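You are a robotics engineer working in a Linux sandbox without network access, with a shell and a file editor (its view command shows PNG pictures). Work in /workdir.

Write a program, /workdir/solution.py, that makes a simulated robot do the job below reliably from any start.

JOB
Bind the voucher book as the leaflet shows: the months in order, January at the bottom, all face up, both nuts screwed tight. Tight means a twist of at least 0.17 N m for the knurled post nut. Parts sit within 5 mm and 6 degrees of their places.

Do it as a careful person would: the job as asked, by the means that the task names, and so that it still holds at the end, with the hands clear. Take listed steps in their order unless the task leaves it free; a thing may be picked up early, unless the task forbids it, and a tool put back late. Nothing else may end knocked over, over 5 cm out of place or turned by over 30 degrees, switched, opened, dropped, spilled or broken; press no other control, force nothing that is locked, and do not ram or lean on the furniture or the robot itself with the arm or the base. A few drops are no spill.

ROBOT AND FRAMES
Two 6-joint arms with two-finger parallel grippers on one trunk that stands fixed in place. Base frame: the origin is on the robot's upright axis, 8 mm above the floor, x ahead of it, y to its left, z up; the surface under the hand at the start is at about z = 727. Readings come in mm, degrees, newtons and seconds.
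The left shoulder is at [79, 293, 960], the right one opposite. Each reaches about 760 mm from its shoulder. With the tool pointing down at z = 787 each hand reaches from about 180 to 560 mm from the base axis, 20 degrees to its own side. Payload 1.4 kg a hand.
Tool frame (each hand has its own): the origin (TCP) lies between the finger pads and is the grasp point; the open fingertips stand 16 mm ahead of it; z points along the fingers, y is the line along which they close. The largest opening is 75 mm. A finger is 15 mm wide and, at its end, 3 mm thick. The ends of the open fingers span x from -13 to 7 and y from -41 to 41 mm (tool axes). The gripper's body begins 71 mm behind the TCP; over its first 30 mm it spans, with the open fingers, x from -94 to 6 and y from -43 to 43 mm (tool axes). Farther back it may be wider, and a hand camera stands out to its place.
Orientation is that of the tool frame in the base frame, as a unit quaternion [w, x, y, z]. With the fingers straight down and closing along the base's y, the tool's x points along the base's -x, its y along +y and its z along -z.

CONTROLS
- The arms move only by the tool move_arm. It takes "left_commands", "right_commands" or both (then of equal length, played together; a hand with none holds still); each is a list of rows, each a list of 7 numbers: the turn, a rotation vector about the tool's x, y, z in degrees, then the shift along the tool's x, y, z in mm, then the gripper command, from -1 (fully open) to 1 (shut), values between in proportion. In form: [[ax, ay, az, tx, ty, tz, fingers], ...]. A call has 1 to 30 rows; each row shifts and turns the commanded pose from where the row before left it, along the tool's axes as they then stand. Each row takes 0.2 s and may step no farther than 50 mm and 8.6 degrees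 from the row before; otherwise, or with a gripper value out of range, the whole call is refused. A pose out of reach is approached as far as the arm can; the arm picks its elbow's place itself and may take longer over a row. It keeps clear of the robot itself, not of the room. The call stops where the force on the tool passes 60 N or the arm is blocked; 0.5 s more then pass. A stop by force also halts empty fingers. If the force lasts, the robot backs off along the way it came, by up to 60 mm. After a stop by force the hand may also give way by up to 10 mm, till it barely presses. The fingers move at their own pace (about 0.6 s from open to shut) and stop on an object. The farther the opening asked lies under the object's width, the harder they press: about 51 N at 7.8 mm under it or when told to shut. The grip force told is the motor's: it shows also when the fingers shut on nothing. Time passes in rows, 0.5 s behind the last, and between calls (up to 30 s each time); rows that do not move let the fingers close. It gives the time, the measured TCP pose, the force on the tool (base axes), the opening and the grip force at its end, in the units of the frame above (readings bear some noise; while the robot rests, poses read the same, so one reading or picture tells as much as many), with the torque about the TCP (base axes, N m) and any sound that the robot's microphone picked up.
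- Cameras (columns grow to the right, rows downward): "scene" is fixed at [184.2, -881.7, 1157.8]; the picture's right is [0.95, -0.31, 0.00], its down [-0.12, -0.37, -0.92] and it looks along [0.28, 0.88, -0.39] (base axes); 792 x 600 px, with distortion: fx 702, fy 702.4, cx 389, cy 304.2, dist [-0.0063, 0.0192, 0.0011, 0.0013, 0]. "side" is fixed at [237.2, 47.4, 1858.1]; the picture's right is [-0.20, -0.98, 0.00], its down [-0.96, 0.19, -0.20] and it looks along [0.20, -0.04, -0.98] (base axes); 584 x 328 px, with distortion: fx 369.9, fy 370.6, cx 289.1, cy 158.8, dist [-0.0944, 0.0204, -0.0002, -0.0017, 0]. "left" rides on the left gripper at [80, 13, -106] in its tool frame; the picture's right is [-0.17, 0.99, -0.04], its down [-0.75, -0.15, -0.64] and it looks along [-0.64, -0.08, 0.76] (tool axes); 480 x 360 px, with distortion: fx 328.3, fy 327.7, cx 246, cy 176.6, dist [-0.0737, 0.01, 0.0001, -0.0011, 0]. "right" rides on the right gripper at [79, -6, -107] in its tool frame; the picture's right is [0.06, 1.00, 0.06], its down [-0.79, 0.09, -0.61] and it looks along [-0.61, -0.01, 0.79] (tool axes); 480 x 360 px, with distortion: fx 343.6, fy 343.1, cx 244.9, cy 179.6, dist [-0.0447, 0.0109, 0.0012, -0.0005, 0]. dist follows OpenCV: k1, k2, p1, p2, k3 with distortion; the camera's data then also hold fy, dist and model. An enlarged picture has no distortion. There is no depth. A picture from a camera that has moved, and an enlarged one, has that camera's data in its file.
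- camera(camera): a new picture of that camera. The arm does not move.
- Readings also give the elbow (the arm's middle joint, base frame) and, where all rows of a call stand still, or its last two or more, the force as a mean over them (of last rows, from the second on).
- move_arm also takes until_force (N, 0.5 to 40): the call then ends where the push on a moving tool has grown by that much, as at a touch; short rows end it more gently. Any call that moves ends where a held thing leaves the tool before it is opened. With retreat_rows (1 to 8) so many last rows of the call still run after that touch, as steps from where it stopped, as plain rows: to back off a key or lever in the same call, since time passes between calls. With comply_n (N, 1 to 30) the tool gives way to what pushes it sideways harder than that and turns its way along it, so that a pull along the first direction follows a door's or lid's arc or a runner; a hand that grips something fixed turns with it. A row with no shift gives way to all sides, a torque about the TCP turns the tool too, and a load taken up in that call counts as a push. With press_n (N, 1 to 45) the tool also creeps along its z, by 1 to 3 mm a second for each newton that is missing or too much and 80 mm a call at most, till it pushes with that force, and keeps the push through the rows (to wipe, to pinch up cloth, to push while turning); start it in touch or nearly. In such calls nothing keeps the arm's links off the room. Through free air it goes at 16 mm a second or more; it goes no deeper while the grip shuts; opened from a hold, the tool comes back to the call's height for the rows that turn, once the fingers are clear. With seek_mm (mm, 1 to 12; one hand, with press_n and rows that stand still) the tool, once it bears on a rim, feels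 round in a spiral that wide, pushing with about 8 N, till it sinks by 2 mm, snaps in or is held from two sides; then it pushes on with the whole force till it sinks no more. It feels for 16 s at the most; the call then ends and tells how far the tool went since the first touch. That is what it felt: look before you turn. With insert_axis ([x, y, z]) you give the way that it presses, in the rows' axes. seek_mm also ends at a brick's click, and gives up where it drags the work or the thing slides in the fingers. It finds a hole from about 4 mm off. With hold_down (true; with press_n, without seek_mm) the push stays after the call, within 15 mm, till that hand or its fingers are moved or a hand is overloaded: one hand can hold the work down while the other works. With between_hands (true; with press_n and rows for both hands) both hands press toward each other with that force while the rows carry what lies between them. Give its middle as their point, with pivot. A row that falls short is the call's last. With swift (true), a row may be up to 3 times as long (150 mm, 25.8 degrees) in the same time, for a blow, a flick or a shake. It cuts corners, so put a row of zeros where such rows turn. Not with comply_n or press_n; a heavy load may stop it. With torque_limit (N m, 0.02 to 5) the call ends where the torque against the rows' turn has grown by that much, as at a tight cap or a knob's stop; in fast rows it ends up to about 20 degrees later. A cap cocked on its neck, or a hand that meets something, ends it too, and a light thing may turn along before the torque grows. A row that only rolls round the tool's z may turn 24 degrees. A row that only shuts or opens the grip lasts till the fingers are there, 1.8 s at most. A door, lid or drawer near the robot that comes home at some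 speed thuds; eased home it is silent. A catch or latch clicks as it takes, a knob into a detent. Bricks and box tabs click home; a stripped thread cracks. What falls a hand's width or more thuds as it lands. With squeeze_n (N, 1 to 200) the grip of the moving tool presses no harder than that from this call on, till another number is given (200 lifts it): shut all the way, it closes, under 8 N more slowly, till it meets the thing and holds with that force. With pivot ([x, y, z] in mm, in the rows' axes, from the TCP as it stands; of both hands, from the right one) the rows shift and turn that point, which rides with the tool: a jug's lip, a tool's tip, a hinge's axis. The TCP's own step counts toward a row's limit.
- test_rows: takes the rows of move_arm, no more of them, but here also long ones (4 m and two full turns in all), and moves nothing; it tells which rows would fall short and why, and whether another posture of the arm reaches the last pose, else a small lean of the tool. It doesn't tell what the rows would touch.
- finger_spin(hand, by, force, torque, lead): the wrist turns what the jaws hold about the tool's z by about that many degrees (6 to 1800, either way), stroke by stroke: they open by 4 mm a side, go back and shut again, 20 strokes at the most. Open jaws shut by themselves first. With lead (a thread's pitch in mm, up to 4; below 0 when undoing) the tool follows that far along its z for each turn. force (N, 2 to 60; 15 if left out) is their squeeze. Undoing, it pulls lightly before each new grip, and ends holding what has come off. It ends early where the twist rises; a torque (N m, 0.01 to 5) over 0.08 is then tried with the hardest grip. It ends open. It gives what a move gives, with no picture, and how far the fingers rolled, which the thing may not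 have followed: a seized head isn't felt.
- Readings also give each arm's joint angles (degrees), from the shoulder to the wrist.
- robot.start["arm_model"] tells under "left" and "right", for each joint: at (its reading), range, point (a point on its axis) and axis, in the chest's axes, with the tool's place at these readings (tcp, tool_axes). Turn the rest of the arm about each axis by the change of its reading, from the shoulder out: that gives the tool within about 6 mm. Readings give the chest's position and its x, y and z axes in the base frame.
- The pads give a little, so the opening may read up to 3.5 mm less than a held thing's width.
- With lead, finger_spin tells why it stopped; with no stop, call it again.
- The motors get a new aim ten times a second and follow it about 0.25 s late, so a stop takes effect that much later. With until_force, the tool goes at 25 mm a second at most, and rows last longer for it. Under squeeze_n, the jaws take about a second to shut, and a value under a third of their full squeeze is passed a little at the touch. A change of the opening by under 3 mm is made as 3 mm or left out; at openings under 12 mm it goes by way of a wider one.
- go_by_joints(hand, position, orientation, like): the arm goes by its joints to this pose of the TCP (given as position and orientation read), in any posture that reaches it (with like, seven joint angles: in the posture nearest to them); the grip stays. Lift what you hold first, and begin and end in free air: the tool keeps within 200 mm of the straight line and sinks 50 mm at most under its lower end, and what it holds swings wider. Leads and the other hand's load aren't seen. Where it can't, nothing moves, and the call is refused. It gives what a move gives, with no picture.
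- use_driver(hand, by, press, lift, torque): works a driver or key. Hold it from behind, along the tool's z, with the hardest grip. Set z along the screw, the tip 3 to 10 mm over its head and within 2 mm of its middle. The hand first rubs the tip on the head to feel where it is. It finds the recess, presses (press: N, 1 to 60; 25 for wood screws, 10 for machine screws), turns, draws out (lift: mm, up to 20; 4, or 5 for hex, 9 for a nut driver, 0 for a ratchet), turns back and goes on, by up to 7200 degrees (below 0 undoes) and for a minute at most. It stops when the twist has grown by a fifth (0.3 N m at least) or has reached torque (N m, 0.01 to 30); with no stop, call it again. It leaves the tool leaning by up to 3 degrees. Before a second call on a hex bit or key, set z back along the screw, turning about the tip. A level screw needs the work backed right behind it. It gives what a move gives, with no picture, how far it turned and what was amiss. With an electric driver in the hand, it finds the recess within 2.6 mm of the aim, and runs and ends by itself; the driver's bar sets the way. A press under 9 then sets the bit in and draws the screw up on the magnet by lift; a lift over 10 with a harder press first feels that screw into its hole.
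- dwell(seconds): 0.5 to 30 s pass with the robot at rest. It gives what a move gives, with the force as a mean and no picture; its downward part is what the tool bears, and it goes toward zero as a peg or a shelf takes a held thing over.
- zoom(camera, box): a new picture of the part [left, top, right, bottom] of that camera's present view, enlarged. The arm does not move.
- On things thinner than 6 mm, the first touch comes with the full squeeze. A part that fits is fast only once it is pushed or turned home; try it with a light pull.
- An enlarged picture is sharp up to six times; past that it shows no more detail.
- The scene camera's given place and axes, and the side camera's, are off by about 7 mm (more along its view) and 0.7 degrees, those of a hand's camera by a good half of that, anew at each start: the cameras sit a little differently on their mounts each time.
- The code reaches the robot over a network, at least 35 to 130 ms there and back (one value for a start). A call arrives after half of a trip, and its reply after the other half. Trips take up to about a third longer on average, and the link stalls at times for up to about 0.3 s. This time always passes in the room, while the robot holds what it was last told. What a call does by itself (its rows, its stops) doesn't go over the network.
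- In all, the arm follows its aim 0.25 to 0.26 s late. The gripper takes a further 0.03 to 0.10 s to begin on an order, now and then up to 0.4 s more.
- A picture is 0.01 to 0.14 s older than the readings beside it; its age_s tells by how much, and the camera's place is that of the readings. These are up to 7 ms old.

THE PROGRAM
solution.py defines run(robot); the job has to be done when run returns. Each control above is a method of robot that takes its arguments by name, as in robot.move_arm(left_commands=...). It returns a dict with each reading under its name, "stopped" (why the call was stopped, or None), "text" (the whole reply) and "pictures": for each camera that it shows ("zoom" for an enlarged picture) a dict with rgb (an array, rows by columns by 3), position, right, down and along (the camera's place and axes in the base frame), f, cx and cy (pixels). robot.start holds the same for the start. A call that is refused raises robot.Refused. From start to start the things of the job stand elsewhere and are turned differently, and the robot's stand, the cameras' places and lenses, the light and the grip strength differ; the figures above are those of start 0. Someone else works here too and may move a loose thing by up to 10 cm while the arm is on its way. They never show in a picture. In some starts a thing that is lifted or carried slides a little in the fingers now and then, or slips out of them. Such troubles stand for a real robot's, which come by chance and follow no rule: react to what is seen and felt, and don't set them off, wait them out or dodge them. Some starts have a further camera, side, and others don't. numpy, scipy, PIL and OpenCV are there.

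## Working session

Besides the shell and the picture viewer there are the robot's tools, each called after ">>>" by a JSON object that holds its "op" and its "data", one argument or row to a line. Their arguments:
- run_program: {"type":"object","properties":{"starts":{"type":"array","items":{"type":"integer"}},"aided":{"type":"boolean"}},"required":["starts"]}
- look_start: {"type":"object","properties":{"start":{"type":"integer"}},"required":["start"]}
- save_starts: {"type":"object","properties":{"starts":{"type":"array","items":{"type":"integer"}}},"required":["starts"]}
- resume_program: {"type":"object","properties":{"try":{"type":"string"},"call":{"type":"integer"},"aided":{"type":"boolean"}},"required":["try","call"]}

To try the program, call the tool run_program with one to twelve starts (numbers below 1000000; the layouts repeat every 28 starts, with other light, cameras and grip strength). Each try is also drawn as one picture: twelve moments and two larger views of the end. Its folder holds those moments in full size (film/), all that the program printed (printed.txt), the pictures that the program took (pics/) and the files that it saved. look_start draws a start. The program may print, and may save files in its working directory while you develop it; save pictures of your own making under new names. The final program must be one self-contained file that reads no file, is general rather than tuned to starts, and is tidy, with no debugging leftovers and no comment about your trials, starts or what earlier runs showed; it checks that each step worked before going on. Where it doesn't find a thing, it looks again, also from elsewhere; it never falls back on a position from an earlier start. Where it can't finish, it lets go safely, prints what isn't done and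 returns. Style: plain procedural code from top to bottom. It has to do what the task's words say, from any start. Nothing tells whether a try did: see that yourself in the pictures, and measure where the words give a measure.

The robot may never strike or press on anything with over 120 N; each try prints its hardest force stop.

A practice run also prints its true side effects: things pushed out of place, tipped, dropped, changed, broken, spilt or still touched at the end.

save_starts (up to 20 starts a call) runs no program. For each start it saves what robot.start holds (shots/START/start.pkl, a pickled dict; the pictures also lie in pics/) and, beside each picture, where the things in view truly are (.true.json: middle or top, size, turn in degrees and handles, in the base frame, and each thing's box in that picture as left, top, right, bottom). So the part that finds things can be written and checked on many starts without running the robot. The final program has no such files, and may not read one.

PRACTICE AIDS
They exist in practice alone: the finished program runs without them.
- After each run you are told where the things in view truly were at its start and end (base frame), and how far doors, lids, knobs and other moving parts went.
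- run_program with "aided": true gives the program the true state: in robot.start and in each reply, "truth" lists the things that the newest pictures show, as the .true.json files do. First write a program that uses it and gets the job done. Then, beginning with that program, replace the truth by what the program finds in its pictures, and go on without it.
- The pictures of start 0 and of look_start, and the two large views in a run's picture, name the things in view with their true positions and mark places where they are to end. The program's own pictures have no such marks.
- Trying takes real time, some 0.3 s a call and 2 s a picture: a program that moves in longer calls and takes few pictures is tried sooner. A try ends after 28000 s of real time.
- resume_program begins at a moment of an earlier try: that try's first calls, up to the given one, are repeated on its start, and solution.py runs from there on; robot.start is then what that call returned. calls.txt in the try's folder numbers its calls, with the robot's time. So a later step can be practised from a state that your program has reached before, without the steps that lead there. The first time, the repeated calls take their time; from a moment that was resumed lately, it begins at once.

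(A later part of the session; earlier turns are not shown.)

```bash
cd /workdir && cat R full_dev.py dev.py final.py && cat src/a_head.py src/b_motion.py
```

```text
#!/bin/bash
# ./R run call [parts...]: driver that resumes from a checkpoint
run=$1; n=$2; shift; shift
cat > /workdir/solution.py <<F
import sys; sys.path.insert(0,'/workdir')
from harness import *
def run(robot):
    w=from_ck(robot,'$run',$n);names=[x.replace('_',' ') for x in "$*".split()]
    whole=not names
    if whole: names=m.ORDER[len(w["bound"]):]
    for n in names:
        if not m.insist(w,18,m.advance,n): break
        if n in m.LAYERS: del w["parts"][n]
        if n in m.ORDER: w["bound"].append(n)
    if whole: log("END",len(w["bound"]));m.withdraw(w)
    checkpoint(w,'end')
F
import sys; sys.path.insert(0,'/workdir')
from harness import *
def run(robot):
    m.run(Logged(robot))
import os; os.environ["OPENBLAS_NUM_THREADS"]="1"
import pickle,glob,json,time,sys,os,re
import numpy as np, cv2
np.set_printoptions(precision=2,suppress=True,linewidth=200)
def source(): return ''.join(open(f).read() for f in sorted(glob.glob('/workdir/src/*.py'))).rstrip()+'\n'
import types,linecache
linecache.cache['/workdir/main.py']=(0,None,source().splitlines(True),'/workdir/main.py')
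m=types.ModuleType('m'); exec(compile(source(),'/workdir/main.py','exec'),m.__dict__); sys.modules['m']=m; m.log=print
from mont import mont
def things(L):
    T={}
    for t in L:
        n=t['name'].split()[0].capitalize() if 'bundle' in t['name'] else t['name'].split()[-1]
        b='bundle' in t['name']
        c=np.array([*t['centre'][:2],t['foot_top_z'][1] if n!='back' else t['foot_top_z'][0]+6])-b*m.rot(z=t['yaw'])@[6,0,0]
        T[n]=m.frame(m.rot(z=t['yaw']),c)
        if n=='back': T['scale']=(t['size'][0]+t['size'][2])/279; T['table']=t['foot_top_z'][0]
    return T
def truth(s): return things([t for f in glob.glob(f'/workdir/shots/{s}/pics/*.true.json') for t in json.load(open(f))['things']])
def draw(p,items=(),k=1):
    im=cv2.resize(p['rgb'],None,fx=k,fy=k,interpolation=cv2.INTER_CUBIC)
    for kind,scale,T,col in items:
        P=m.outline(kind)[0]*scale if isinstance(kind,str) else np.array(kind,float)*scale
        for u in m.project(p,m.apply(T,P)): cv2.circle(im,tuple(((np.clip((u+.5)*k-.5,-99,9999))*16).round().astype(int).tolist()),12,col,-1,cv2.LINE_AA,4)
    return im
def ortho(pics,T,xr,yr,k=1):
    U,V=np.meshgrid(np.arange(xr[0],xr[1],1/k),-np.arange(-yr[1],-yr[0],1/k)); G=m.apply(T,np.stack([U,V,0*U],-1));a=0;b=1e-30
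    for p in pics:
        uv=m.project(p,G);wt=(m.sample(p['free'],uv)/m.norm(G-p['camera'][:3,3])**8)[...,None];a=a+wt*m.sample(p['rgb'],uv);b=b+wt
    return (a/b).astype(np.uint8)
def slim(p): return {k:v for k,v in p.items() if k not in('tone','free')}
def fat(p,w=None):
    p['tone']=np.log(p['rgb'].astype(np.float32)+40)*1.15
    if w: m.register(w,p)
    return p
class Fake:
    def __init__(s,st): s.start=st
cv2.setNumThreads(1)
if __name__=='__main__': open('/workdir/main.py','w').write(source())
import glob,re
s=''.join(open(f).read().strip('\n')+'\n\n\n' for f in sorted(glob.glob('/workdir/src/*.py'))).rstrip()+'\n'
s=''.join(l for l in s.splitlines(True) if not re.match(r'\s*(log|checkpoint)\(',l))
s=re.sub(r'\n{4,}','\n\n\n',s)
compile(s,'final','exec')
open('/workdir/final_solution.py','w').write(s)
for n in set(re.findall(r'^def (\w+)',s,re.M))|set(re.findall(r'\b[A-Z][A-Z_]{2,}\b',s)):
    if len(re.findall(r'\b'+n+r'\b',s))<2 and 'cv2.'+n not in s: print('unused',n)
print(len(s.splitlines()),'lines; longest',max(map(len,s.splitlines())),sum(len(l)>120 for l in s.splitlines()))
"""Binds the voucher book: twelve bundles in month order, cover, clamp bar, two nuts.

Units are mm and degrees; poses are 4 x 4 matrices. A part's frame lies in the middle
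of its top face, with x along it (toward the tab) and y toward its holes. A "read" pose
of a tool is what the motors tell, a "true" pose is corrected by the calibration.
"""
import functools
import itertools
import math
import re

import cv2
import numpy as np
from scipy.optimize import least_squares, linear_sum_assignment
from scipy.spatial.transform import Rotation

HANDS = ("left", "right")
SIDE = {"left": 1, "right": -1}
OTHER = {"left": "right", "right": "left"}
BINDER = "left"
MONTHS = ("January", "February", "March", "April", "May", "June", "July", "August",
          "September", "October", "November", "December")
NUTS = ("first nut", "second nut")
LAYERS = MONTHS + ("cover", "bar")
ORDER = LAYERS + NUTS
UP = np.array([0.0, 0.0, 1.0])
HALF_TURN = np.diag([-1.0, -1.0, 1.0, 1.0])

# The parts at their nominal size; the common scale is measured. An "edge" is the bar on its narrow side.
SIZE = {"bundle": (125, 56, 8), "cover": (132, 58, 4), "bar": (116, 16, 8), "edge": (116, 8, 16),
        "back": (155, 72, 7), "nut": (25, 25, 14), "rack": (92, 115, 12)}
HOLES = {"bundle": [(-40, 18), (40, 18)], "cover": [(-40, 18), (40, 18)],
         "bar": [(-40, 0), (40, 0)], "edge": [], "back": [], "nut": [(0, 0)]}
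PRINTED, SAME_PRINT = ("bundle", "cover"), 0.89
BORE = 3.8
RAIL_WIDTH = 10
LEAFLET_SLOPE = 65
POSTS = np.array([[-40.0, 18.0, 115.5], [40.0, 18.0, 115.5]])
QUARTER_HUES = (222, 140, 52, 342)

# The arm.
UPPER_ARM, FOREARM, WRIST_LINK = 264.0, 252.2, 74.0
WRIST = np.array([-44.0, 0.0, -166.3])
JOINT_ENDS = np.array([145, 116, 170, 100.5, 87, 117])
USUAL_GIVE = np.array([0, 0.035, 0.02, 0.42, 1.05, 0])
TRUNK = (190.0, 450.0, 855.0)
FULL_OPENING = 75.0
LIFT = 32.0
MOST_SURVEYS, MOST_TURNS, MOST_KNOCKS, MOST_STEPS = 3, 6, 6, 30
LEAD, STROKE = 1.0, 180
# A nut is tight at 0.17 N m. The joints' friction blurs the twist less, the more readings it is a mean of.
TIGHT_TWISTS = {1: 0.45, 3: 0.31, 6: 0.26}
SQUEEZE = {"bundle": 5, "cover": 12, "bar": 30, "nut": 25, "back": 200}
BITE = {"bundle": 2.5, "cover": 4.5, "bar": 9, "nut": 9, "back": 9}
DIG = {"bundle": 3.5, "cover": 3.5, "bar": 2, "nut": 0, "back": 0}


# ---------------------------------------------------------------- geometry

def frame(rotation=None, position=(0, 0, 0)):
    pose = np.eye(4)
    if rotation is not None:
        pose[:3, :3] = rotation
    pose[:3, 3] = position
    return pose


def rot(x=0.0, y=0.0, z=0.0):
    return cv2.Rodrigues(np.radians([float(x), float(y), float(z)]))[0]


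def rotvec(pose):
    return np.degrees(cv2.Rodrigues(pose[:3, :3])[0].ravel())


def inv(pose):
    return frame(pose[:3, :3].T, -pose[:3, :3].T @ pose[:3, 3])


def difference(pose, other):
    """The turn and the shift that lead from pose to other, in the axes of pose."""
    step = inv(pose) @ other
    return np.r_[rotvec(step), step[:3, 3]]


def apply(pose, points):
    return np.asarray(points, float) @ pose[:3, :3].T + pose[:3, 3]


def shifted(pose, step):
    return frame(pose[:3, :3], pose[:3, 3] + step)


def norm(vectors):
    return np.linalg.norm(vectors, axis=-1)


def bearing(vector):
    return math.degrees(math.atan2(vector[1], vector[0]))


def wrap(angle):
    return (angle + 180) % 360 - 180


def tilt(pose):
    return math.degrees(math.acos(min(1.0, pose[2, 2])))


def levelled(pose, z):
    return frame(rot(z=bearing(pose[:3, 0])), (pose[0, 3], pose[1, 3], z))


def resting(w, kind):
    """The height of the top face of a part that lies on the table."""
    return w["table"] + SIZE[kind][2] * w["scale"]


def hole_points(w, kind, depth=0.0):
    return np.array([(x, y, -depth * SIZE[kind][2]) for x, y in HOLES[kind]]) * w["scale"]


def corners(kind, scale):
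    length, width, _ = SIZE[kind]
    return np.array([[1, 1, 0], [1, -1, 0], [-1, -1, 0], [-1, 1, 0]]) * [length, width, 0] * scale / 2


# ---------------------------------------------------------------- kinematics

def hinge(axis, angle, position=(0, 0, 0)):
    c, s = math.cos(math.radians(angle)), math.sin(math.radians(angle))
    x, y, z = position
    if axis == "z":
        return np.array([[c, -s, 0, x], [s, c, 0, y], [0, 0, 1, z], [0, 0, 0, 1]])
    return np.array([[c, 0, s, x], [0, 1, 0, y], [-s, 0, c, z], [0, 0, 0, 1]])


def links(arm, q):
    """The frames of the six links and of the tool at the joint angles q."""
    steps = (hinge("z", q[0], arm["base"]), hinge("y", -q[1], (20, 0, 0)),
             hinge("y", q[2], (UPPER_ARM, 0, 0)), hinge("y", q[3], (FOREARM, 0, 0)),
             hinge("z", q[4], (WRIST_LINK, 0, 0)), hinge("y", 90) @ hinge("z", q[5]),
             hinge("z", 0, -WRIST))
    return list(itertools.accumulate(steps, np.matmul))


def joints(arm, pose):
    """The joint angles of a read pose, and the mm by which the arm could still stretch."""
    x, y, z = pose[:3, :3] @ WRIST + pose[:3, 3] - arm["base"]
    azimuth = math.atan2(y, x)
    local = hinge("z", -math.degrees(azimuth)) @ pose
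    sideways = math.asin(max(-1.0, min(1.0, local[1, 2])))
    dip = math.atan2(-local[2, 2], local[0, 2])
    out, up = math.hypot(x, y) - 20 - WRIST_LINK * math.cos(dip), z + WRIST_LINK * math.sin(dip)
    span = math.hypot(out, up)
    cosine = (span ** 2 - UPPER_ARM ** 2 - FOREARM ** 2) / (2 * UPPER_ARM * FOREARM)
    bend = math.acos(max(-1.0, min(1.0, cosine)))
    rise = math.atan2(up, out) + math.atan2(FOREARM * math.sin(bend), UPPER_ARM + FOREARM * math.cos(bend))
    across = (-math.sin(dip), 0, -math.cos(dip))
    roll = math.atan2(-local[:3, 1] @ across, local[:3, 0] @ across)
    return np.degrees([azimuth, rise, bend, dip + rise - bend, sideways, roll]), UPPER_ARM + FOREARM - span


def true_joints(arm, true):
    return joints(arm, inv(arm["stand"]) @ true @ inv(arm["flange"]))


def joint_errors(arm, q):
    """Offsets of the joints plus their give under the weight of the arm."""
    chain = links(arm, q)
    loads = [14.4 * apply(chain[1], (132, 0, 0)), 9.6 * apply(chain[2], (125, 0, 25)),
             4.6 * apply(chain[3], (55, 0, 50)), 3.9 * chain[4][:3, 3], 6.9 * apply(chain[6], (-38, 0, -90))]
    torque = np.zeros(6)
    for j, axis, weight in ((1, -chain[1][:3, 1], 39.4), (2, chain[2][:3, 1], 25.0),
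                            (3, chain[3][:3, 1], 15.4), (4, chain[4][:3, 2], 10.8)):
        moment = (sum(loads[j - 1:]) - weight * chain[j][:3, 3]) / 1000
        torque[j] = axis[1] * moment[0] - axis[0] * moment[1]
    return arm["offset"] + arm["give"] * torque


def to_true(arm, read):
    q = joints(arm, read)[0]
    return arm["stand"] @ links(arm, q + joint_errors(arm, q))[6] @ inv(links(arm, q)[6]) @ read @ arm["flange"]


def to_read(arm, true):
    goal = true_joints(arm, true)[0]
    q = goal - joint_errors(arm, goal)
    return links(arm, np.clip(goal - joint_errors(arm, q), -JOINT_ENDS, JOINT_ENDS))[6]


def slack(arm, true):
    """How far (mm or degrees) a true pose lies inside the reach and the joints' ranges."""
    q, stretch = true_joints(arm, true)
    if stretch <= 0:
        return stretch - 2
    q = q - arm["usual_error"]
    return min(stretch - 2, q[2] - 9, 140 - q[2], 100 - q[3], 86 - abs(q[4]), 116.5 - abs(q[5]), q[1] + 25)


# ---------------------------------------------------------------- moving

def read_pose(reply, hand):
    s, x, y, z = reply[hand + "_orientation"]
    return frame(Rotation.from_quat([x, y, z, s]).as_matrix(), reply[hand + "_position"])


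def here(w, hand):
    return to_true(w[hand], read_pose(w["reply"], hand))


def aimed(w, hand):
    return to_true(w[hand], w[hand]["aim"])


def opening(w, hand):
    return w["reply"][hand + "_opening"]


def tool_pose(position, heading, pitch=0.0, lean=0.0):
    """Fingers down, tool x toward heading; pitch tips the fingers toward tool x, lean sideways."""
    return frame(rot(z=heading) @ rot(x=180 + lean) @ rot(y=pitch), position)


def line(start, end, step=40.0, angle=7.0):
    turn, shift = rotvec(inv(start) @ end), end[:3, 3] - start[:3, 3]
    count = max(1, math.ceil(norm(shift) / step), math.ceil(norm(turn) / angle))
    return [frame(start[:3, :3] @ rot(*turn * k / count), start[:3, 3] + shift * k / count)
            for k in range(1, count + 1)]


def swing(arm, start, end, step=35.0):
    """True poses from start to end with all joints turning evenly."""
    first, last = (true_joints(arm, pose)[0] for pose in (start, end))
    count = len(line(start, end, step))
    while True:
        poses = [arm["stand"] @ links(arm, first + (last - first) * k / count)[6] @ arm["flange"] for k in range(count + 1)]
        if all(len(line(a, b, step)) == 1 for a, b in zip(poses, poses[1:])):
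            return poses[1:]
        count += 1 + count // 6


def follow(w, hand, poses, gap=None, **options):
    """Leads the tool through true poses, with the fingers told to stand gap mm apart.

    Tells whether it ended at a force or torque that was asked for; any other stop of a move raises.
    """
    arm, limits = w[hand], (48, 25 if options.get("swift") else 8.4)
    if gap is not None:
        arm["gap"] = gap
    aims, start, grip = [], aimed(w, hand), float(1 - 2 * arm["gap"] / FULL_OPENING)
    for pose in poses:
        aim = arm["aim"] if np.array_equal(pose, start) else to_read(arm, pose)
        aims += line(aims[-1] if aims else arm["aim"], aim, *limits)
    shortfalls = 0
    while aims:
        lead = line(arm["aim"], aims[0], *limits)[:-1]
        way = [arm["aim"], *lead, *aims][:31]
        rows = [[*difference(a, b).round(6).tolist(), grip] for a, b in zip(way, way[1:])]
        w["reply"] = w["robot"].move_arm(**{hand + "_commands": rows}, **options)
        # A call ends at the first row that falls short.
        stopped, short = w["reply"]["stopped"], re.search(r"out of reach.*?row (\d+)", w["reply"]["text"])
        arm["aim"] = read_pose(w["reply"], hand) if stopped or short else way[-1]
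        aims = aims[max(1, (int(short[1]) if short else 30) - len(lead)):]
        shortfalls += bool(short)
        if shortfalls > 4:
            raise RuntimeError("the arm can't go that way")
        if stopped and ("until_force" in options or "torque_limit" in options):
            return True
        if stopped and not np.allclose(way, way[0]):
            w["knocks"] += "left the tool" not in stopped
            raise RuntimeError(stopped)
        if arm["load"] and not holds(w, hand, arm["load"]):
            raise RuntimeError(f"{arm['load']} slipped")
    return False


def fingers(w, hand, gap, **options):
    follow(w, hand, [aimed(w, hand)] * 3, gap, **options)


def straight(w, hand, goal, step=30.0, gap=None, **options):
    follow(w, hand, line(aimed(w, hand), goal, step), gap, **options)


def trim(w, hand, share=0.6, axes=(1, 1, 1)):
    """Takes over a share of how far the free tool rests from its aim, so that the next move makes up for it."""
    aim, read = w[hand]["aim"], read_pose(w["reply"], hand)
    turn = share * min(axes) * rotvec(inv(aim) @ read)
    w[hand]["aim"] = shifted(aim @ frame(rot(*turn)), share * (read - aim)[:3, 3] * axes)
```

```bash
cd /workdir && cat src/c_vision.py harness.py
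```

```text
# ---------------------------------------------------------------- pictures

def given_camera(picture):
    axes = np.array([picture["right"], picture["down"], picture["along"]]).T
    return frame(Rotation.from_matrix(axes).as_matrix(), picture["position"])


def pixels(picture, points):
    """Projects points that are given in the camera's frame."""
    depth = np.maximum(points[..., 2], 1.0)
    x, y = points[..., 0] / depth, points[..., 1] / depth
    k1, k2, p1, p2, k3 = picture.get("dist", np.zeros(5))
    rr = np.minimum(x * x + y * y, 2.0)
    gain = 1 + rr * (k1 + rr * (k2 + rr * k3)) + np.clip(2 * (p1 * y + p2 * x), -0.1, 0.1)
    return np.stack([picture["f"] * (x * gain + p2 * rr) + picture["cx"],
                     picture.get("fy", picture["f"]) * (y * gain + p1 * rr) + picture["cy"]], -1)


def project(picture, points):
    return pixels(picture, apply(inv(picture["camera"]), points))


def sample(image, places):
    flat = np.clip(places, -9, 9999).astype(np.float32).reshape(len(places), -1, 2)
    values = cv2.remap(image, flat, None, cv2.INTER_LINEAR, borderMode=cv2.BORDER_REPLICATE)
    return values.reshape(places.shape[:-1] + image.shape[2:])


def free_view(picture, mount, gap):
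    """1 where a hand's picture isn't covered by its own gripper."""
    hidden = np.zeros(picture["rgb"].shape[:2], np.uint8)
    finger = np.array([(7, 0, 16), (7, 2, 16), (-5, 0, 16), (7, 0, -62), (7, 19, -48), (7, 20, -62),
                       (-60, 0, -36), (-94, 20, -45)])
    solids = [(finger + (0, gap / 2, 0)) * (1, side, 1) for side in (-1, 1)]
    solids.append(list(itertools.product((6, -94), (-60, 60), (-64, -85))))
    for solid in solids:
        hull = cv2.convexHull(pixels(picture, apply(inv(mount), solid)).round().astype(np.int32))
        cv2.fillConvexPoly(hidden, hull, 1)
    hidden = cv2.dilate(hidden, np.ones((2 * round(picture["f"] / 110) + 1,) * 2, np.uint8))
    hidden[:3] = hidden[-3:] = hidden[:, :3] = hidden[:, -3:] = 1
    return (1 - hidden).astype(np.float32)


def register(w, picture):
    """Gives a hand's picture its calibrated camera pose and its mask."""
    arm = w[picture["hand"]]
    picture["tool"] = to_true(arm, picture["read"])
    picture["camera"] = picture["tool"] @ arm["mount"]
    picture["free"] = free_view(picture, arm["mount"], picture["gap"])
    return picture


def snap(w, hand, box=None):
    if box is None:
        picture = dict(w["robot"].camera(camera=hand)["pictures"][hand])
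    else:
        picture = dict(w["robot"].zoom(camera=hand, box=[int(edge) for edge in box])["pictures"]["zoom"])
    picture.update(hand=hand, gap=opening(w, hand), read=given_camera(picture) @ inv(w[hand]["given_mount"]),
                   tone=np.log(picture["rgb"].astype(np.float32) + 40) * 1.15)
    return register(w, picture)


def nearest(pictures, pose, count=4):
    """The pictures that show the surroundings of a pose best."""
    ring = apply(pose, [(x, y, 0) for x in (-45, 0, 45) for y in (-20, 20)])

    def worth(picture):
        return sample(picture["free"], project(picture, ring)).mean() / norm(picture["camera"][:3, 3] - pose[:3, 3]) ** 2

    return sorted(pictures, key=worth)[-count:]


def colours(pictures, pose, points):
    """The mean colour at points of a part over the pictures that show them, else NaN."""
    total, count = 0.0, 0.0
    for picture in pictures:
        places = project(picture, apply(pose, points))
        weight = (sample(picture["free"], places) > 0.99)[..., None] / norm(picture["camera"][:3, 3] - pose[:3, 3]) ** 4
        total, count = total + weight * sample(picture["rgb"], places), count + weight
    return total / np.where(count > 0, count, np.nan)


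def patch(pictures, pose, scale, xs, ys):
    """The colours seen over a rectangle of a part's top face."""
    points = [(x, y, 0) for x in np.linspace(*xs, 12) for y in np.linspace(*ys, 5)]
    values = colours(pictures, pose, np.array(points) * scale)
    values = values[~np.isnan(values[:, 0])]
    return values if len(values) >= 20 else None


# ---------------------------------------------------------------- finding parts by their outlines

def outline(kind, step=3.0):
    """Points on the edges of a top face, their outward normals, and the edge (0 to 3) or ring they lie on."""
    a, b = SIZE[kind][0] / 2, SIZE[kind][1] / 2
    sides, rings = ((1, 0), (-1, 0), (0, 1), (0, -1)), [(centre, BORE, -1) for centre in HOLES[kind]]
    if kind == "nut":
        sides, rings = (), [((0, 0), 3.2, -1), ((0, 0), 11.8, 1)]
    rows = []
    for group, (nx, ny) in enumerate(sides):
        half = (b if nx else a) - 2.5
        rows += [(nx * a + ny * t, ny * b + nx * t, 0, nx, ny, 0, group)
                 for t in np.linspace(-half, half, int(2 * half / step) + 2)]
    for group, ((x, y), radius, sense) in enumerate(rings, 4):
        for t in np.linspace(0, 2 * np.pi, max(16, int(9 * radius / step)), endpoint=False):
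            c, s = math.cos(t), math.sin(t)
            rows.append((x + radius * c, y + radius * s, 0, sense * c, sense * s, 0, group))
    rows = np.array(rows)
    return rows[:, :3], rows[:, 3:6], rows[:, 6].astype(int)


def edge_map(pictures, grid):
    """Edge directions (as doubled angles) that the pictures show on a level grid."""
    total, count = np.zeros(grid.shape[:2] + (2,), np.float32), np.full(grid.shape[:2], 1e-6, np.float32)
    for picture in pictures:
        coarse = grid[::4, ::4]
        places = project(picture, coarse).astype(np.float32)
        near = ((200 / norm(coarse - picture["camera"][:3, 3])) ** 4).astype(np.float32)
        rows, columns = np.indices(grid.shape[:2], np.float32) / 4
        places, near = (cv2.remap(m, columns, rows, cv2.INTER_LINEAR) for m in (places, near))
        weight = cv2.erode(sample(picture["free"], places), np.ones((5, 5))) * near
        if not weight.any():
            continue
        top = cv2.GaussianBlur(sample(picture["tone"], places), (0, 0), 0.8)
        gx, gy = cv2.Sobel(top, -1, 1, 0, scale=1 / 8), cv2.Sobel(top, -1, 0, 1, scale=1 / 8)
        xx, yy, xy = (cv2.transform(m, np.ones((1, 3))) for m in (gx * gx, gy * gy, gx * gy))
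        total += np.stack([xx - yy, 2 * xy], -1) * (weight / (xx + yy + 0.035 ** 2))[..., None]
        count += weight
    return cv2.GaussianBlur(total / count[..., None], (0, 0), 0.8)


def level_grid(centre, nx, ny, cell):
    xs, ys, zs = (np.float32(np.arange(-n, n + 1) * cell + middle) for n, middle in zip((nx, ny, 0), centre))
    return np.stack(np.broadcast_arrays(xs[None, :], ys[:, None], zs), -1)


def match(edges, points, normals, weights, half):
    """How well edge points, given in cells and at most half from their middle, match at each place of an edge map."""
    at = (points + half).round().astype(int)
    u, v, _ = normals.T
    template = np.zeros((2 * half + 1, 2 * half + 1, 2), np.float32)
    np.add.at(template, (at[:, 1], at[:, 0]), np.stack([u * u - v * v, 2 * u * v], -1) * weights[:, None])
    return cv2.matchTemplate(edges, template, cv2.TM_CCORR) / np.float32(weights.sum())


def find_tip(picture, guess, scale):
    """The middle of a post's flat tip within 8 mm of the guess and at its height, and the score of the match."""
    eye, cell, half = picture["camera"][:3, 3], 0.16, 90
    away = bearing(guess - eye)
    rows = [(angle, 1.9, 0) for angle in range(0, 360, 10)] + [(angle, 2.9, 2) for angle in range(-90, 91, 6)]
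    rows += [(angle, 2.85, depth) for angle in (-90, 90) for depth in range(3, 26)]
    normals = np.array([rot(z=away + angle)[:, 0] for angle, _, _ in rows])
    points = guess + scale * np.array([radius * n - depth * UP for n, (_, radius, depth) in zip(normals, rows)])
    points = eye + (points - eye) * ((guess[2] - eye[2]) / (points[:, 2:] - eye[2]))
    grid = level_grid(guess, half + 50, half + 50, cell)
    scores = match(edge_map([picture], grid), np.clip((points - guess) / cell, -half, half), normals,
                   np.ones(len(rows)), half)
    i, j = np.unravel_index(scores.argmax(), scores.shape)
    return grid[i + half, j + half], float(scores[i, j])


def search(pictures, kind, scale, centre, reach, yaws=None, most=3):
    """Level poses round centre at which the outline matches best, as (score, pose)."""
    cell = 1.0 if kind == "nut" else 2.0
    if yaws is None:
        yaws = [0] if kind == "nut" else range(-180, 0, 3)
    half = int(math.hypot(*SIZE[kind][:2]) * scale / 2 / cell) + 2
    nx, ny = half + (np.broadcast_to(reach, 2) / cell).astype(int)
    grid = level_grid(centre, 2 * nx, 2 * ny, cell / 2)
    edges = np.concatenate([edge_map(pictures, grid[max(0, row - 16):row + 272])[min(row, 16):][:256:2, ::2]
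                            for row in range(0, len(grid), 256)])
    points, normals, groups = outline(kind, cell / 2)
    weights = 1 / np.sqrt(np.bincount(groups)[groups])
    best = np.full((2 * (ny - half) + 1, 2 * (nx - half) + 1), -1, np.float32)
    best_yaw = np.zeros_like(best)
    for yaw in yaws:
        score = match(edges, points @ rot(z=yaw).T * scale / cell, normals @ rot(z=yaw).T, weights, half)
        best_yaw[score > best] = yaw
        best = np.maximum(best, score)
    found = []
    while len(found) < most and best.max() > 0.2:
        i, j = np.unravel_index(best.argmax(), best.shape)
        found.append((float(best[i, j]), frame(rot(z=best_yaw[i, j]), grid[2 * (i + half), 2 * (j + half)])))
        cv2.circle(best, (int(j), int(i)), int(max(SIZE[kind][1] * 0.7, 12) / cell), 0, -1)
    return found


def edge_offsets(picture, pose, kind, scale, span):
    """For each outline point: pixels to the nearest edge, their change with the pose, and weights."""
    points, normals, groups = outline(kind)
    points = points * scale
    view = inv(picture["camera"]) @ pose
    at = pixels(picture, apply(view, points))
    seen = sample(picture["free"], at) > 0.99
    if seen.sum() < 8:
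        return None

    def moved(step):
        return pixels(picture, apply(view, points + step)) - at

    along = moved(0.1 * np.cross(UP, normals))
    along /= norm(along)[:, None] + 1e-9
    across = np.stack([along[:, 1], -along[:, 0]], -1)
    per_mm = picture["f"] / max(view[2, 3], 30)
    width = 0.6 * span * max(per_mm, 1)
    steps = np.linspace(-2.5, 2.5, 41) * max(width, 1.2)
    taps = np.where(groups < 4, 1, 0.3)[:, None, None] * np.linspace(-per_mm, per_mm, 5)[:, None] * along[:, None]
    places = (at[:, None] + steps[:, None] * across[:, None])[:, :, None] + taps[:, None]
    profile = cv2.GaussianBlur(sample(picture["tone"], places).mean(2), (21, 1), 0.6 / (steps[1] - steps[0]))
    slope = norm(np.gradient(profile, steps, axis=1))
    inner = slope[:, 1:-1]
    peaks = (inner >= slope[:, :-2]) & (inner > slope[:, 2:])
    k = (peaks * inner / (inner + 0.15) * np.exp(-0.5 * (steps[1:-1] / (1.5 * width)) ** 2)).argmax(1)
    before, peak, after = (slope[np.arange(len(k)), k + n] for n in range(3))
    offset = steps[k + 1] + (steps[1] - steps[0]) * np.clip((after - before) / (4 * peak - 2 * before - 2 * after + 1e-9), -1, 1)
    # A side face that is too narrow to resolve draws the edge toward its middle.
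    wall = (moved(-UP * SIZE[kind][2] * scale) * across).sum(1) * (((inv(view)[:3, 3] - points) * normals).sum(1) > 0)
    narrow = np.abs(wall) < 2.5
    strength = seen * peaks[np.arange(len(k)), k] * peak ** 2 / (peak ** 2 + 0.03 ** 2)
    motions = [np.radians(np.cross(axis, points)) for axis in np.eye(3)] + list(np.eye(3))
    change = np.stack([(moved(0.01 * motion) * across).sum(1) * 100 for motion in motions], 1)
    return {"offset": offset - 0.4 * wall * narrow, "change": change, "strength": strength, "seen": seen,
            "weight": strength / np.where(narrow, 1 + wall ** 2, 1.5), "group": groups,
            "width": np.full(len(k), width), "near": np.full(len(k), max(0.8, 0.5 * per_mm))}


def fit(pictures, kind, scale, start, tip=1.0, rise=2.0):
    """Moves a pose onto the edges in the pictures; tip and rise say how far it may tilt and leave its height."""
    turns = (tip, tip, 20) if kind in PRINTED else {"nut": (0.05, 0.05, 0.05), "bar": (0.2, tip, 20)}.get(kind, (0.02, 0.02, 20))
    pose, hold = start, 1 / np.array([*turns, 30, 30, rise], float) ** 2
    loose = 1.0 if len(pictures) == 1 else 1.8
    for span in (4, 3, 2, 1.5 * loose, loose, loose):
        views = [view for view in (edge_offsets(p, pose, kind, scale, span) for p in pictures) if view]
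        if not views:
            return {"pose": start, "score": 0.0, "seen": 0.0, "groups": np.zeros(6)}
        e = {key: np.concatenate([view[key] for view in views]) for key in views[0]}
        back = difference(pose, start)
        step = np.zeros(6)
        for _ in range(4):
            weight = e["weight"] / (1 + ((e["offset"] - e["change"] @ step) / (0.7 * e["width"])) ** 2) ** 2
            firmness = e["change"].T @ (e["change"] * weight[:, None])
            step = np.linalg.solve(firmness + np.diag(hold), e["change"].T @ (weight * e["offset"]) + hold * back)
        pose = pose @ frame(rot(*step[:3]), step[3:])
    good = e["strength"] * (np.abs(e["offset"] - e["change"] @ step) < loose * e["near"])
    # The long sides of the bar match at many heights, so its ends and holes count for more.
    counts = 0.05 + (kind == "bar") * len(views) / np.bincount(e["group"])[e["group"]]
    return {"pose": pose, "firmness": firmness, "score": good @ counts / (e["seen"] @ counts),
            "seen": np.any([view["seen"] for view in views], 0).mean(),
            "groups": np.bincount(e["group"], good, 6) / np.maximum(np.bincount(e["group"], e["seen"], 6), 1)}


def print_contrast(pictures, pose, scale):
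    """How much darker the month's name is than the blank band between the holes."""
    name, blank = patch(pictures, pose, scale, (-54, -28), (-6, 8)), patch(pictures, pose, scale, (-32, 20), (14, 24))
    return 0.0 if name is None or blank is None else 1 - name.mean() / (blank.mean() + 1)


def month_costs(pictures, pose, scale):
    """How badly a bundle matches each month: the colour tells the quarter, the tab's place the month in it."""
    face = patch(pictures, pose, scale, (36, 58), (-6, 11))
    tabs = [patch(pictures, pose, scale, (65.5, 71), (y - 4, y + 4)) for y in (-18, 0, 18)]
    if face is None or any(tab is None for tab in tabs):
        return np.full(12, 3.0)
    face, tabs = np.log(np.median(face, 0) + 10), np.log(np.array([np.median(tab, 0) for tab in tabs]) + 10)
    to_chroma = np.array([[1, -0.5, -0.5], [0, 0.866, -0.866]])
    costs = []
    for hue, place in itertools.product(QUARTER_HUES, range(3)):
        bare = np.delete(tabs, place, 0)
        tab, unlike = to_chroma @ (tabs[place] - bare.mean(0)), norm(to_chroma @ (bare[0] - bare[1]))
        off_hue = abs(wrap(bearing(to_chroma @ (tabs[place] + face)) - hue))
        costs.append(off_hue / 40 + min(2.0, (unlike + 0.05) / (norm(tab) + 0.01)))
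    return np.array(costs)



# ---------------------------------------------------------------- finding parts by their print

def relief(picture, kind, scale, pose, margin=0):
    """The print beside a part's holes, freed of light and shade; 0 where the picture doesn't show it."""
    grid = level_grid((0, -8, 0), SIZE[kind][0] // 2 - 3 + margin, 16 + margin, 1)
    places = project(picture, apply(pose, grid * scale))
    seen = (sample(picture["free"], places) > 0.99).astype(np.float32)
    grey = sample(picture["tone"], places).mean(2) * seen
    fine, coarse = (cv2.GaussianBlur(grey, (0, 0), blur) / (cv2.GaussianBlur(seen, (0, 0), blur) + 1e-6) for blur in (0.9, 4))
    return (fine - coarse) * seen


def find_print(picture, kind, scale, face, guesses):
    """The pose, within 12 mm of one of the guesses, at which a picture shows this print best, and their correlation."""
    def misfit(pose, step):
        view = relief(picture, kind, scale, pose @ frame(rot(*step[:3]), step[3:]))
        first, second = (view * (face != 0)).ravel(), (face * (view != 0)).ravel()
        return first / (norm(first) + 1e-6) - second / (norm(second) + 1e-6)

    starts, found = [], []
    for guess in guesses:
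        _, score, _, (x, y) = cv2.minMaxLoc(cv2.matchTemplate(relief(picture, kind, scale, guess, 12), face, cv2.TM_CCORR_NORMED))
        starts.append((score, guess @ frame(None, ((x - 12) * scale, (y - 12) * scale, 0))))
    hold = np.array([1e-4, 1e-4, 1e-6, 1e-6, 1e-6, 1e-6])
    for score, start in sorted(starts, key=lambda rated: rated[0])[-4:]:
        pose = start
        for _ in range(10):
            now = misfit(pose, np.zeros(6))
            change = np.stack([misfit(pose, step) - misfit(pose, -step) for step in np.eye(6) / 2], 1)
            step = np.linalg.solve(change.T @ change + np.diag(hold), hold * difference(pose, start) - change.T @ now)
            pose = pose @ frame(rot(*step[:3]), step[3:])
        found.append(((score > 0.1) * (1 - norm(misfit(pose, np.zeros(6))) ** 2 / 2), pose))
    return max(found, key=lambda rated: rated[0])

"""Development wrapper: logs every call, keeps truth, writes checkpoints."""
from dev import *
import traceback
LOG=[None]
def log(*a):
    if LOG[0] is None: LOG[0]=open('log.txt','w')
    print(*a,file=LOG[0],flush=True)
class Logged:
    def __init__(s,robot,n=0):
        LOG[0]=None
        s.r=robot; s.start=robot.start; s.Refused=robot.Refused; s.n=n; s.T={}; s.raw={}; s.note(robot.start)
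    def note(s,rep):
        if rep.get('truth'):
            s.last=rep['truth']
            s.T.update(things(rep['truth']))
            s.raw.update({(t['name'].split()[0].capitalize() if 'bundle' in t['name'] else t['name'].split()[-1]):dict(t,n=s.n) for t in rep['truth']})
    def __getattr__(s,name):
        def call(**k):
            rep=getattr(s.r,name)(**k); s.n+=1; s.note(rep)
            if name in('camera','zoom'): log(f'  #{s.n} {name} {k}'); return rep
            hs=[h for h in m.HANDS if h+'_commands' in k or k.get('hand')==h] or m.HANDS
            o={a:b for a,b in k.items() if 'commands' not in a}
            for h in hs:
                if h+'_position' in rep:
                    log(f"  #{s.n} t={rep['clock']:.1f} {name} {h[0]} n={len(k.get(h+'_commands',[]))} {o or ''} p={rep[h+'_position']} F={rep.get(h+'_mean force',rep[h+'_wrist_force'])} M={rep[h+'_moment']} gap={rep[h+'_opening']} grip={rep[h+'_finger_force']} {rep['stopped'] or ''}",{a:b for a,b in rep.items() if not a.startswith(('left_','right_','chest','left joints','right joints','stopped')) and a not in('stopped','text','clock','pictures','truth')} or '')
            if name!='move_arm': log('     ',[l for l in rep['text'].split('\n') if not l.startswith(('left_','right_','chest','clock'))])
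            return rep
        return call
def save(x,name): pickle.dump(x,open(name,'wb'))
def tr(robot,n):
    t=robot.raw.get(n); return None if t is None else (n,t['n'],t['centre'],t['yaw'],t['tilt'],t['foot_top_z'])
m.log=log
def after_survey(robot,s):
    import t10
    w,pics,T=None,None,None
    st,pics,T=pickle.load(open(f'/workdir/runs/007_start{s}/survey.pkl','rb'))
    w=pickle.load(open(f'/workdir/runs/007_start{s}/w.pkl','rb')); w0=m.begin(Fake(st))
    for h in m.HANDS: w[h]['aim']=m.to_read(w0[h],m.park_pose(w0,h))
    w['robot']=Logged(robot,72); w['reply']=robot.start
    return w,[fat(p,w) for p in pics],T
def checkpoint(w,name):
    R=w['robot'];log('CK',R.n,str(name)[:22].replace(chr(10),''),round(time.time()-T0));save({k:v for k,v in w.items() if k not in('robot','reply')},f'ck{R.n}.pkl')
T0=time.time()
m.checkpoint=checkpoint
if not hasattr(m,'snap0'):
    m.snap0=m.snap
    def snap(w,hand,box=None):
        p=m.snap0(w,hand,box);os.makedirs('p',exist_ok=True);q=slim(p);q['n']=w['robot'].n;save(q,f"p/{q['n']}.pkl");return p
    m.snap=snap
def from_ck(robot,run,n):
    w=pickle.load(open(glob.glob(f'/workdir/runs/{run}*/ck{n}.pkl')[0],'rb'));w['robot']=Logged(robot,n);w['reply']=robot.start;w.setdefault('surveys',0);w.setdefault('turns',0);w.setdefault('knocks',0);w.setdefault('steps',[]);w.setdefault('twists',{});w.setdefault('on edge',False);add_leaflet(w,run);w.setdefault('mishap','');w.setdefault('prints',{});[w[h].setdefault('stand',np.eye(4)) for h in m.HANDS];return w
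def surveyed(robot,s):
    w,pics,T=after_survey(robot,s);st=pickle.load(open(f'/workdir/runs/007_start{s}/survey.pkl','rb'))[0];w0=m.begin(Fake(st))
    for h in m.HANDS: w[h]={**w0[h],**w[h]}
    w['bound']=[];w['parts']['rack']=m.rack_under(w,w['parts']);return w
def add_leaflet(w,run):
    if 'leaflet' in w: return
    d=sorted(glob.glob(f'/workdir/runs/{run}*'))[0];[w[h].setdefault('stand',np.eye(4)) for h in m.HANDS];w.setdefault('on edge',False)
    n=sorted(int(re.findall(r'ck(\d+)',f)[0]) for f in glob.glob(d+'/ck*.pkl'))[1]
    w['leaflet']=m.find_leaflet(w,[fat(pickle.load(open(f,'rb')),w) for f in glob.glob(d+'/p/*.pkl') if int(os.path.basename(f)[:-4])<=n])
```

```bash
cd /workdir && cat src/ii_nuts.py src/j_run.py; ls runs/054_start29 | head -20; grep -n "HELD\|DOWN\|DEEP\|OVER\|TIPS" runs/054_start29/printed.txt | tail -130 | head -60
```

```text
# ---------------------------------------------------------------- the nuts

def see_nut(w, picture, guess, reach):
    """The pose of a nut near the fingers, and the enlarged picture that it is taken from."""
    for pose in [pose for _, pose in search([picture], "nut", w["scale"], guess[:3, 3], reach, most=2)] + [guess]:
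        enlarged = close_up(w, picture, pose[:3, 3] - 5 * UP)
        for _ in range(2):
            result = fit([enlarged], "nut", w["scale"], pose, 1, 1.5)
            pose = result["pose"]
        log("NUT", round(result["score"], 2), (pose - guess)[:3, 3], (inv(picture["tool"]) @ pose)[:3, 3])
        if result["score"] > 0.65:
            return pose, enlarged
    raise RuntimeError("the nut isn't between the fingers")


def held_upright(w):
    """Whether the held nut has its collar down, which leaves its top plain between the bore and the rim."""
    picture = snap(w, BINDER)
    pose, enlarged = see_nut(w, picture, picture["tool"] @ w[BINDER]["held"], 9)
    spokes = np.array([np.outer(np.arange(5, 10, 0.5), rot(z=angle)[:, 0]) for angle in range(0, 360, 10)])
    tones = sample(cv2.GaussianBlur(enlarged["tone"], (0, 0), 1.5), project(enlarged, apply(pose, spokes * w["scale"])))
    return np.median(np.abs(np.diff(tones.mean(2))).max(1)) < 0.13


def turn_over(w, name):
    """Takes the held nut to a free spot and rolls it over there, gripping it anew while it stands on its rim."""
    boxes, now = room(w, name), aimed(w, BINDER)

    def tool(spot, pitch, height):
        return tool_pose((*spot[:2, 3], w["table"] + height), bearing(spot[:3, 0]), pitch) @ frame(None, (0, 0, -9))

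    w["turns"] += 1
    spot = free_spot(w, name, lambda spot: norm(difference(now, tool(spot, 0, 0))) + abs(spot[0, 3] - 480),
                     lambda spot: all(can_grip(w, BINDER, name, tool(spot, pitch, 9), boxes, 8) for pitch in (30, 0, -47)))
    if spot is None:
        raise RuntimeError("there is no room to turn the nut over")
    travel(w, BINDER, tool(spot, 0, LIFT + 9))
    straight(w, BINDER, tool(spot, 0, 8), 8)
    w["parts"][name], w[BINDER]["load"] = spot, None
    for before, after in ((8, 12.5), (12, 11)):
        fingers(w, BINDER, width_of(w, name) + 8)
        straight(w, BINDER, tool(spot, 30, before))
        fingers(w, BINDER, 0)
        follow(w, BINDER, line(tool(spot, 30, 22), tool(spot, -47, 22)) + [tool(spot, -47, after)])
    fingers(w, BINDER, spread(w, "nut"))
    rise(w, BINDER)


def turned(w, pose, angle):
    """The tool's pose after it has turned a nut clockwise by an angle."""
    return frame(rot(z=-angle) @ pose[:3, :3], pose[:3, 3] - angle / 360 * LEAD * w["scale"] * UP)


def over_post(w, name, height, angle=0.0):
    """The tool's pose that has the held nut at a height over its post, and turned clockwise by an angle."""
    tool = nut_pose(w, post_tips(w)[NUTS.index(name)], STROKE / 2 - angle)
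    underside = apply(tool @ w[BINDER]["held"], -SIZE["nut"][2] * w["scale"] * UP)
    return shifted(tool, tool[:3, 3] + height * UP - underside)


def start_nut(w, name):
    """Sets the held nut on its post, gives it half a turn and tries by a light pull whether the thread has taken."""
    arm, post = w[BINDER], NUTS.index(name)
    if w["turns"] < MOST_TURNS and not held_upright(w):
        turn_over(w, name)
        return False
    travel(w, BINDER, over_post(w, name, 22))
    for retry in range(4):
        straight(w, BINDER, over_post(w, name, 30), 5)
        free_pull = -w["reply"][BINDER + "_wrist_force"][2]
        picture, guess = snap(w, BINDER), post_tips(w)[post]
        arm["held"] = inv(picture["tool"]) @ see_nut(w, picture, picture["tool"] @ arm["held"], 9)[0]
        tip, score = find_tip(close_up(w, picture, guess), guess, w["scale"])
        log("TIP", tip - guess, round(score, 2))
        if score < 0.27:
            break
        w["parts"]["back"] = shifted(w["parts"]["back"], tip - guess)
        for height in (18, 11, 7, 4.5):
            straight(w, BINDER, over_post(w, name, height), 15)
            trim(w, BINDER, 0.5)
        log("OVER", hole_offsets(w)[post])
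        feel_down(w, over_post(w, name, 3), 6 + retry, 1.2 + 0.5 * retry)
        bear(w, BINDER, 4, 10)
        log("DOWN", hole_offsets(w)[post], w["reply"][BINDER + "_wrist_force"][2])
        pressed = (aimed(w, BINDER) - over_post(w, name, 0))[2, 3] - LEAD / 2
        follow(w, BINDER, [over_post(w, name, pressed, angle) for angle in range(12, STROKE + 1, 12)], swift=True)
        for lift in (4, 6, 8, 10):
            straight(w, BINDER, over_post(w, name, pressed + lift, STROKE), 2)
            log("PULL", free_pull, w["reply"][BINDER + "_wrist_force"][2], hole_offsets(w)[post])
            if -w["reply"][BINDER + "_wrist_force"][2] > free_pull + 2.2:
                straight(w, BINDER, over_post(w, name, pressed + 2, STROKE), 3)
                seated = here(w, BINDER) @ arm["held"]
                let_go(w, BINDER)
                w["parts"][name] = frame(None, seated[:3, 3])
                return True
        rise(w, BINDER, 16)
        follow(w, BINDER, [over_post(w, name, 22, angle) for angle in range(STROKE, -1, -20)], swift=True)
    free_hands(w)
    look_at_book(w)
    return False


def reach_for_nut(w, name):
    """Brings the open fingers round a nut on its post, turned back for a stroke, and gives the tool's pose there."""
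    def tool():
        return nut_pose(w, w["parts"][name][:3, 3] + 5.5 * UP, STROKE / 2)

    if norm(aimed(w, BINDER)[:3, 3] - tool()[:3, 3]) > 15:
        look_at_book(w)
        travel(w, BINDER, shifted(tool(), 22 * UP), spread(w, "nut"))
        w["parts"][name] = see_nut(w, snap(w, BINDER), w["parts"][name], 25)[0]
    back = STROKE / 2 - wrap(bearing(aimed(w, BINDER)[:3, 0]) - bearing(tool()[:3, 0]) + STROKE / 2)
    angles = np.linspace(back, 0, 2 + int(abs(back) / 21))[1:]
    follow(w, BINDER, [aimed(w, BINDER)] + [turned(w, tool(), angle) for angle in angles], spread(w, "nut"), swift=True)
    for _ in range(3):
        step = (see_nut(w, snap(w, BINDER), w["parts"][name], 25)[0] - w["parts"][name])[:3, 3]
        w["parts"][name] = shifted(w["parts"][name], step / 2 if norm(step) < 4 else step)
        w["parts"]["back"] = shifted(w["parts"]["back"], off_its_post(w, name) * (1, 1, 0))
        if norm(step) < 4:
            break
        straight(w, BINDER, tool())
    return tool()


def tighten(w, name):
    """Turns a nut in small steps, pressing the book to the table; tells whether the twist was reached."""
    straight(w, BINDER, shifted(turned(w, reach_for_nut(w, name), 28), 2 * UP))
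    fingers(w, BINDER, 0, squeeze_n=200)
    # Pressed any harder, the fingers would slide down the nut onto the bar.
    free, pressed, twists = aimed(w, BINDER), shifted(aimed(w, BINDER), -12 * UP), []
    straight(w, BINDER, pressed, 4)
    for angle in range(6, 55, 6):
        follow(w, BINDER, [turned(w, pressed, angle)])
        twists.append(w["reply"][BINDER + "_moment"][2])
        tight = any(sum(twists[-count:]) / count > least for count, least in TIGHT_TWISTS.items())
        if tight:
            break
    log("TWIST", twists, tight)
    follow(w, BINDER, [turned(w, free, angle - 6)] * 3, spread(w, "nut"))
    if tight:
        w["twists"][name] = max(twists)
        rise(w, BINDER)
    return tight


def screw_down(w, name):
    """Turns a nut down its thread, bearing on it so that the book stays put; tells whether it is tight on the bar."""
    free_strokes = 0
    for _ in range(24):
        tool = reach_for_nut(w, name)
        gap = (w["parts"][name] - w["parts"]["back"])[2, 3] - (stack_height(w) + SIZE["nut"][2]) * w["scale"]
        log("GAP", round(gap, 1))
        stroke = [turned(w, shifted(tool, -(5 if angle < STROKE else 0) * UP), angle) for angle in range(0, STROKE + 1, 20)]
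        if not follow(w, BINDER, [aimed(w, BINDER)] + stroke, 0, swift=True, squeeze_n=SQUEEZE["nut"], torque_limit=0.12):
            w["parts"][name] = turned(w, w["parts"][name], STROKE)
            free_strokes += 1
        elif (gap < 4 or free_strokes > 6) and tighten(w, name):
            return True
    return False

# ---------------------------------------------------------------- the job

def prepare(w, pictures):
    """Adds a survey to the pictures, calibrates the arms and finds the parts; tells whether all were found."""
    names = ("back",) + ORDER
    pictures += survey(w, 25 if pictures else 0)
    if adjust(w, pictures):
        w["leaflet"] = find_leaflet(w, pictures)
        w["parts"] = find_parts(w, pictures, names)
        rack = rack_under(w, w["parts"])
        if rack is not None:
            w["parts"]["rack"] = rack
    return all(name in w["parts"] for name in names)


def advance(w, name):
    """Takes the next step toward binding a part, after a fresh look; tells whether the part is in its place."""
    if name in LAYERS and by_the_posts(w, w["parts"][name], 60):
        look(w, BINDER, name, seat(w, "bundle", 30) @ binding_grasps(w, "bundle")[0])
        if in_place(w, name):
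            return True
        if height_on_posts(w, name) is not None:
            press_down(w, name)
            return False
    if name in NUTS:
        look_at_book(w)
        if by_the_posts(w, w["parts"][name], 70):
            look(w, BINDER, name)
        if on_its_post(w, name):
            return screw_down(w, name)
    nearer = HANDS[int(w["parts"][name][1, 3] < 0)]
    deed, hand, part, plan = next_step(w, name, [nearer, OTHER[nearer]])
    for first in (True, False):
        look(w, hand, part, shifted(w["parts"][part] @ plan[0], 55 * UP) if deed == "bind" else None)
        seen = hand, part
        deed, hand, part, plan = next_step(w, name, [hand, OTHER[hand]] if first else [hand])
        if seen == (hand, part):
            break
    else:
        return False
    log("STEP", part, deed, hand)
    w["steps"].append((deed, part))
    if deed == "bind":
        pick(w, hand, name, *plan)
        return start_nut(w, name) and screw_down(w, name) if name in NUTS else lay_on(w, name)
    if deed == "look":
        raise RuntimeError(f"there is no way to get at {name}")
    {"carry": carry, "drag": drag, "push": push}[deed](w, hand, part, *plan)
    if part == "back":
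        look_at_book(w)
        return suits_binding(w, w["parts"]["back"])
    return False


def free_hands(w):
    """Lifts the hands clear and puts down what they still hold."""
    for hand in HANDS:
        arm = w[hand]
        if arm["load"] and not holds(w, hand, arm["load"]):
            let_go(w, hand)
        elif not arm["load"] and opening(w, hand) > 3 and w["reply"][hand + "_finger_force"] > 1:
            fingers(w, hand, min(FULL_OPENING, opening(w, hand) + 15), squeeze_n=200)
        height = 175 if "back" not in w["parts"] or by_the_posts(w, aimed(w, hand), 80) else 70
        rise(w, hand, max(0, w["table"] + height - aimed(w, hand)[2, 3]))
        if arm["load"]:
            name, grip, now, boxes = arm["load"], inv(arm["held"]), aimed(w, hand) @ arm["held"], room(w, arm["load"])
            spot = free_spot(w, name, lambda spot: norm(difference(now, spot)),
                             lambda spot: can_grip(w, hand, name, spot @ grip, boxes, 10))
            put(w, hand, w["parts"][name] if spot is None else spot)
    return True


def attempt(w, action, *arguments):
    """Tells whether an action succeeded, or gives None if it ended in a mishap."""
    try:
        return bool(action(w, *arguments))
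    except (RuntimeError, w["robot"].Refused) as mishap:
        log("MISHAP", mishap)
        w["mishap"] = str(mishap)
        return None


def insist(w, times, action, *arguments):
    """Repeats an action till it succeeds, and frees the hands after each mishap."""
    for _ in range(times):
        checkpoint(w, arguments)
        outcome = attempt(w, action, *arguments)
        if outcome:
            return True
        stuck = outcome is None and not any(attempt(w, free_hands) for _ in range(4))
        if stuck or w["knocks"] > MOST_KNOCKS:
            break
    return False


def withdraw(w):
    free_hands(w)
    for hand in HANDS:
        use(w, hand)
    return True


def bind(w):
    """Builds the book from the back up; gives what is left to do."""
    if not insist(w, MOST_STEPS, advance, "back"):
        return "the back isn't within reach, so nothing is bound"
    for count, name in enumerate(ORDER):
        if not insist(w, MOST_STEPS, advance, name):
            return "not bound are " + ", ".join(ORDER[count:])
        if name in LAYERS:
            del w["parts"][name]
        w["bound"].append(name)
    return None


def run(robot):
    w = begin(robot)
    if insist(w, 2, prepare, []):
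        undone = bind(w)
    else:
        undone = "nothing is bound; not found are " + ", ".join(name for name in ("back",) + ORDER if name not in w["parts"])
    if not insist(w, 2, withdraw):
        print("The hands couldn't be withdrawn.")
    if undone:
        print(f"Not done: {undone}. Last mishap: {w['mishap']}.")
    else:
        print("The book is bound;", " and ".join(f"the {name} took {w['twists'][name]:.2f} N m" for name in NUTS))
ck0.pkl
ck1009.pkl
ck103.pkl
ck1071.pkl
ck1119.pkl
ck1122.pkl
ck1216.pkl
ck132.pkl
ck160.pkl
ck177.pkl
ck195.pkl
ck210.pkl
ck224.pkl
ck239.pkl
ck256.pkl
ck283.pkl
ck297.pkl
ck317.pkl
ck331.pkl
ck359.pkl
```

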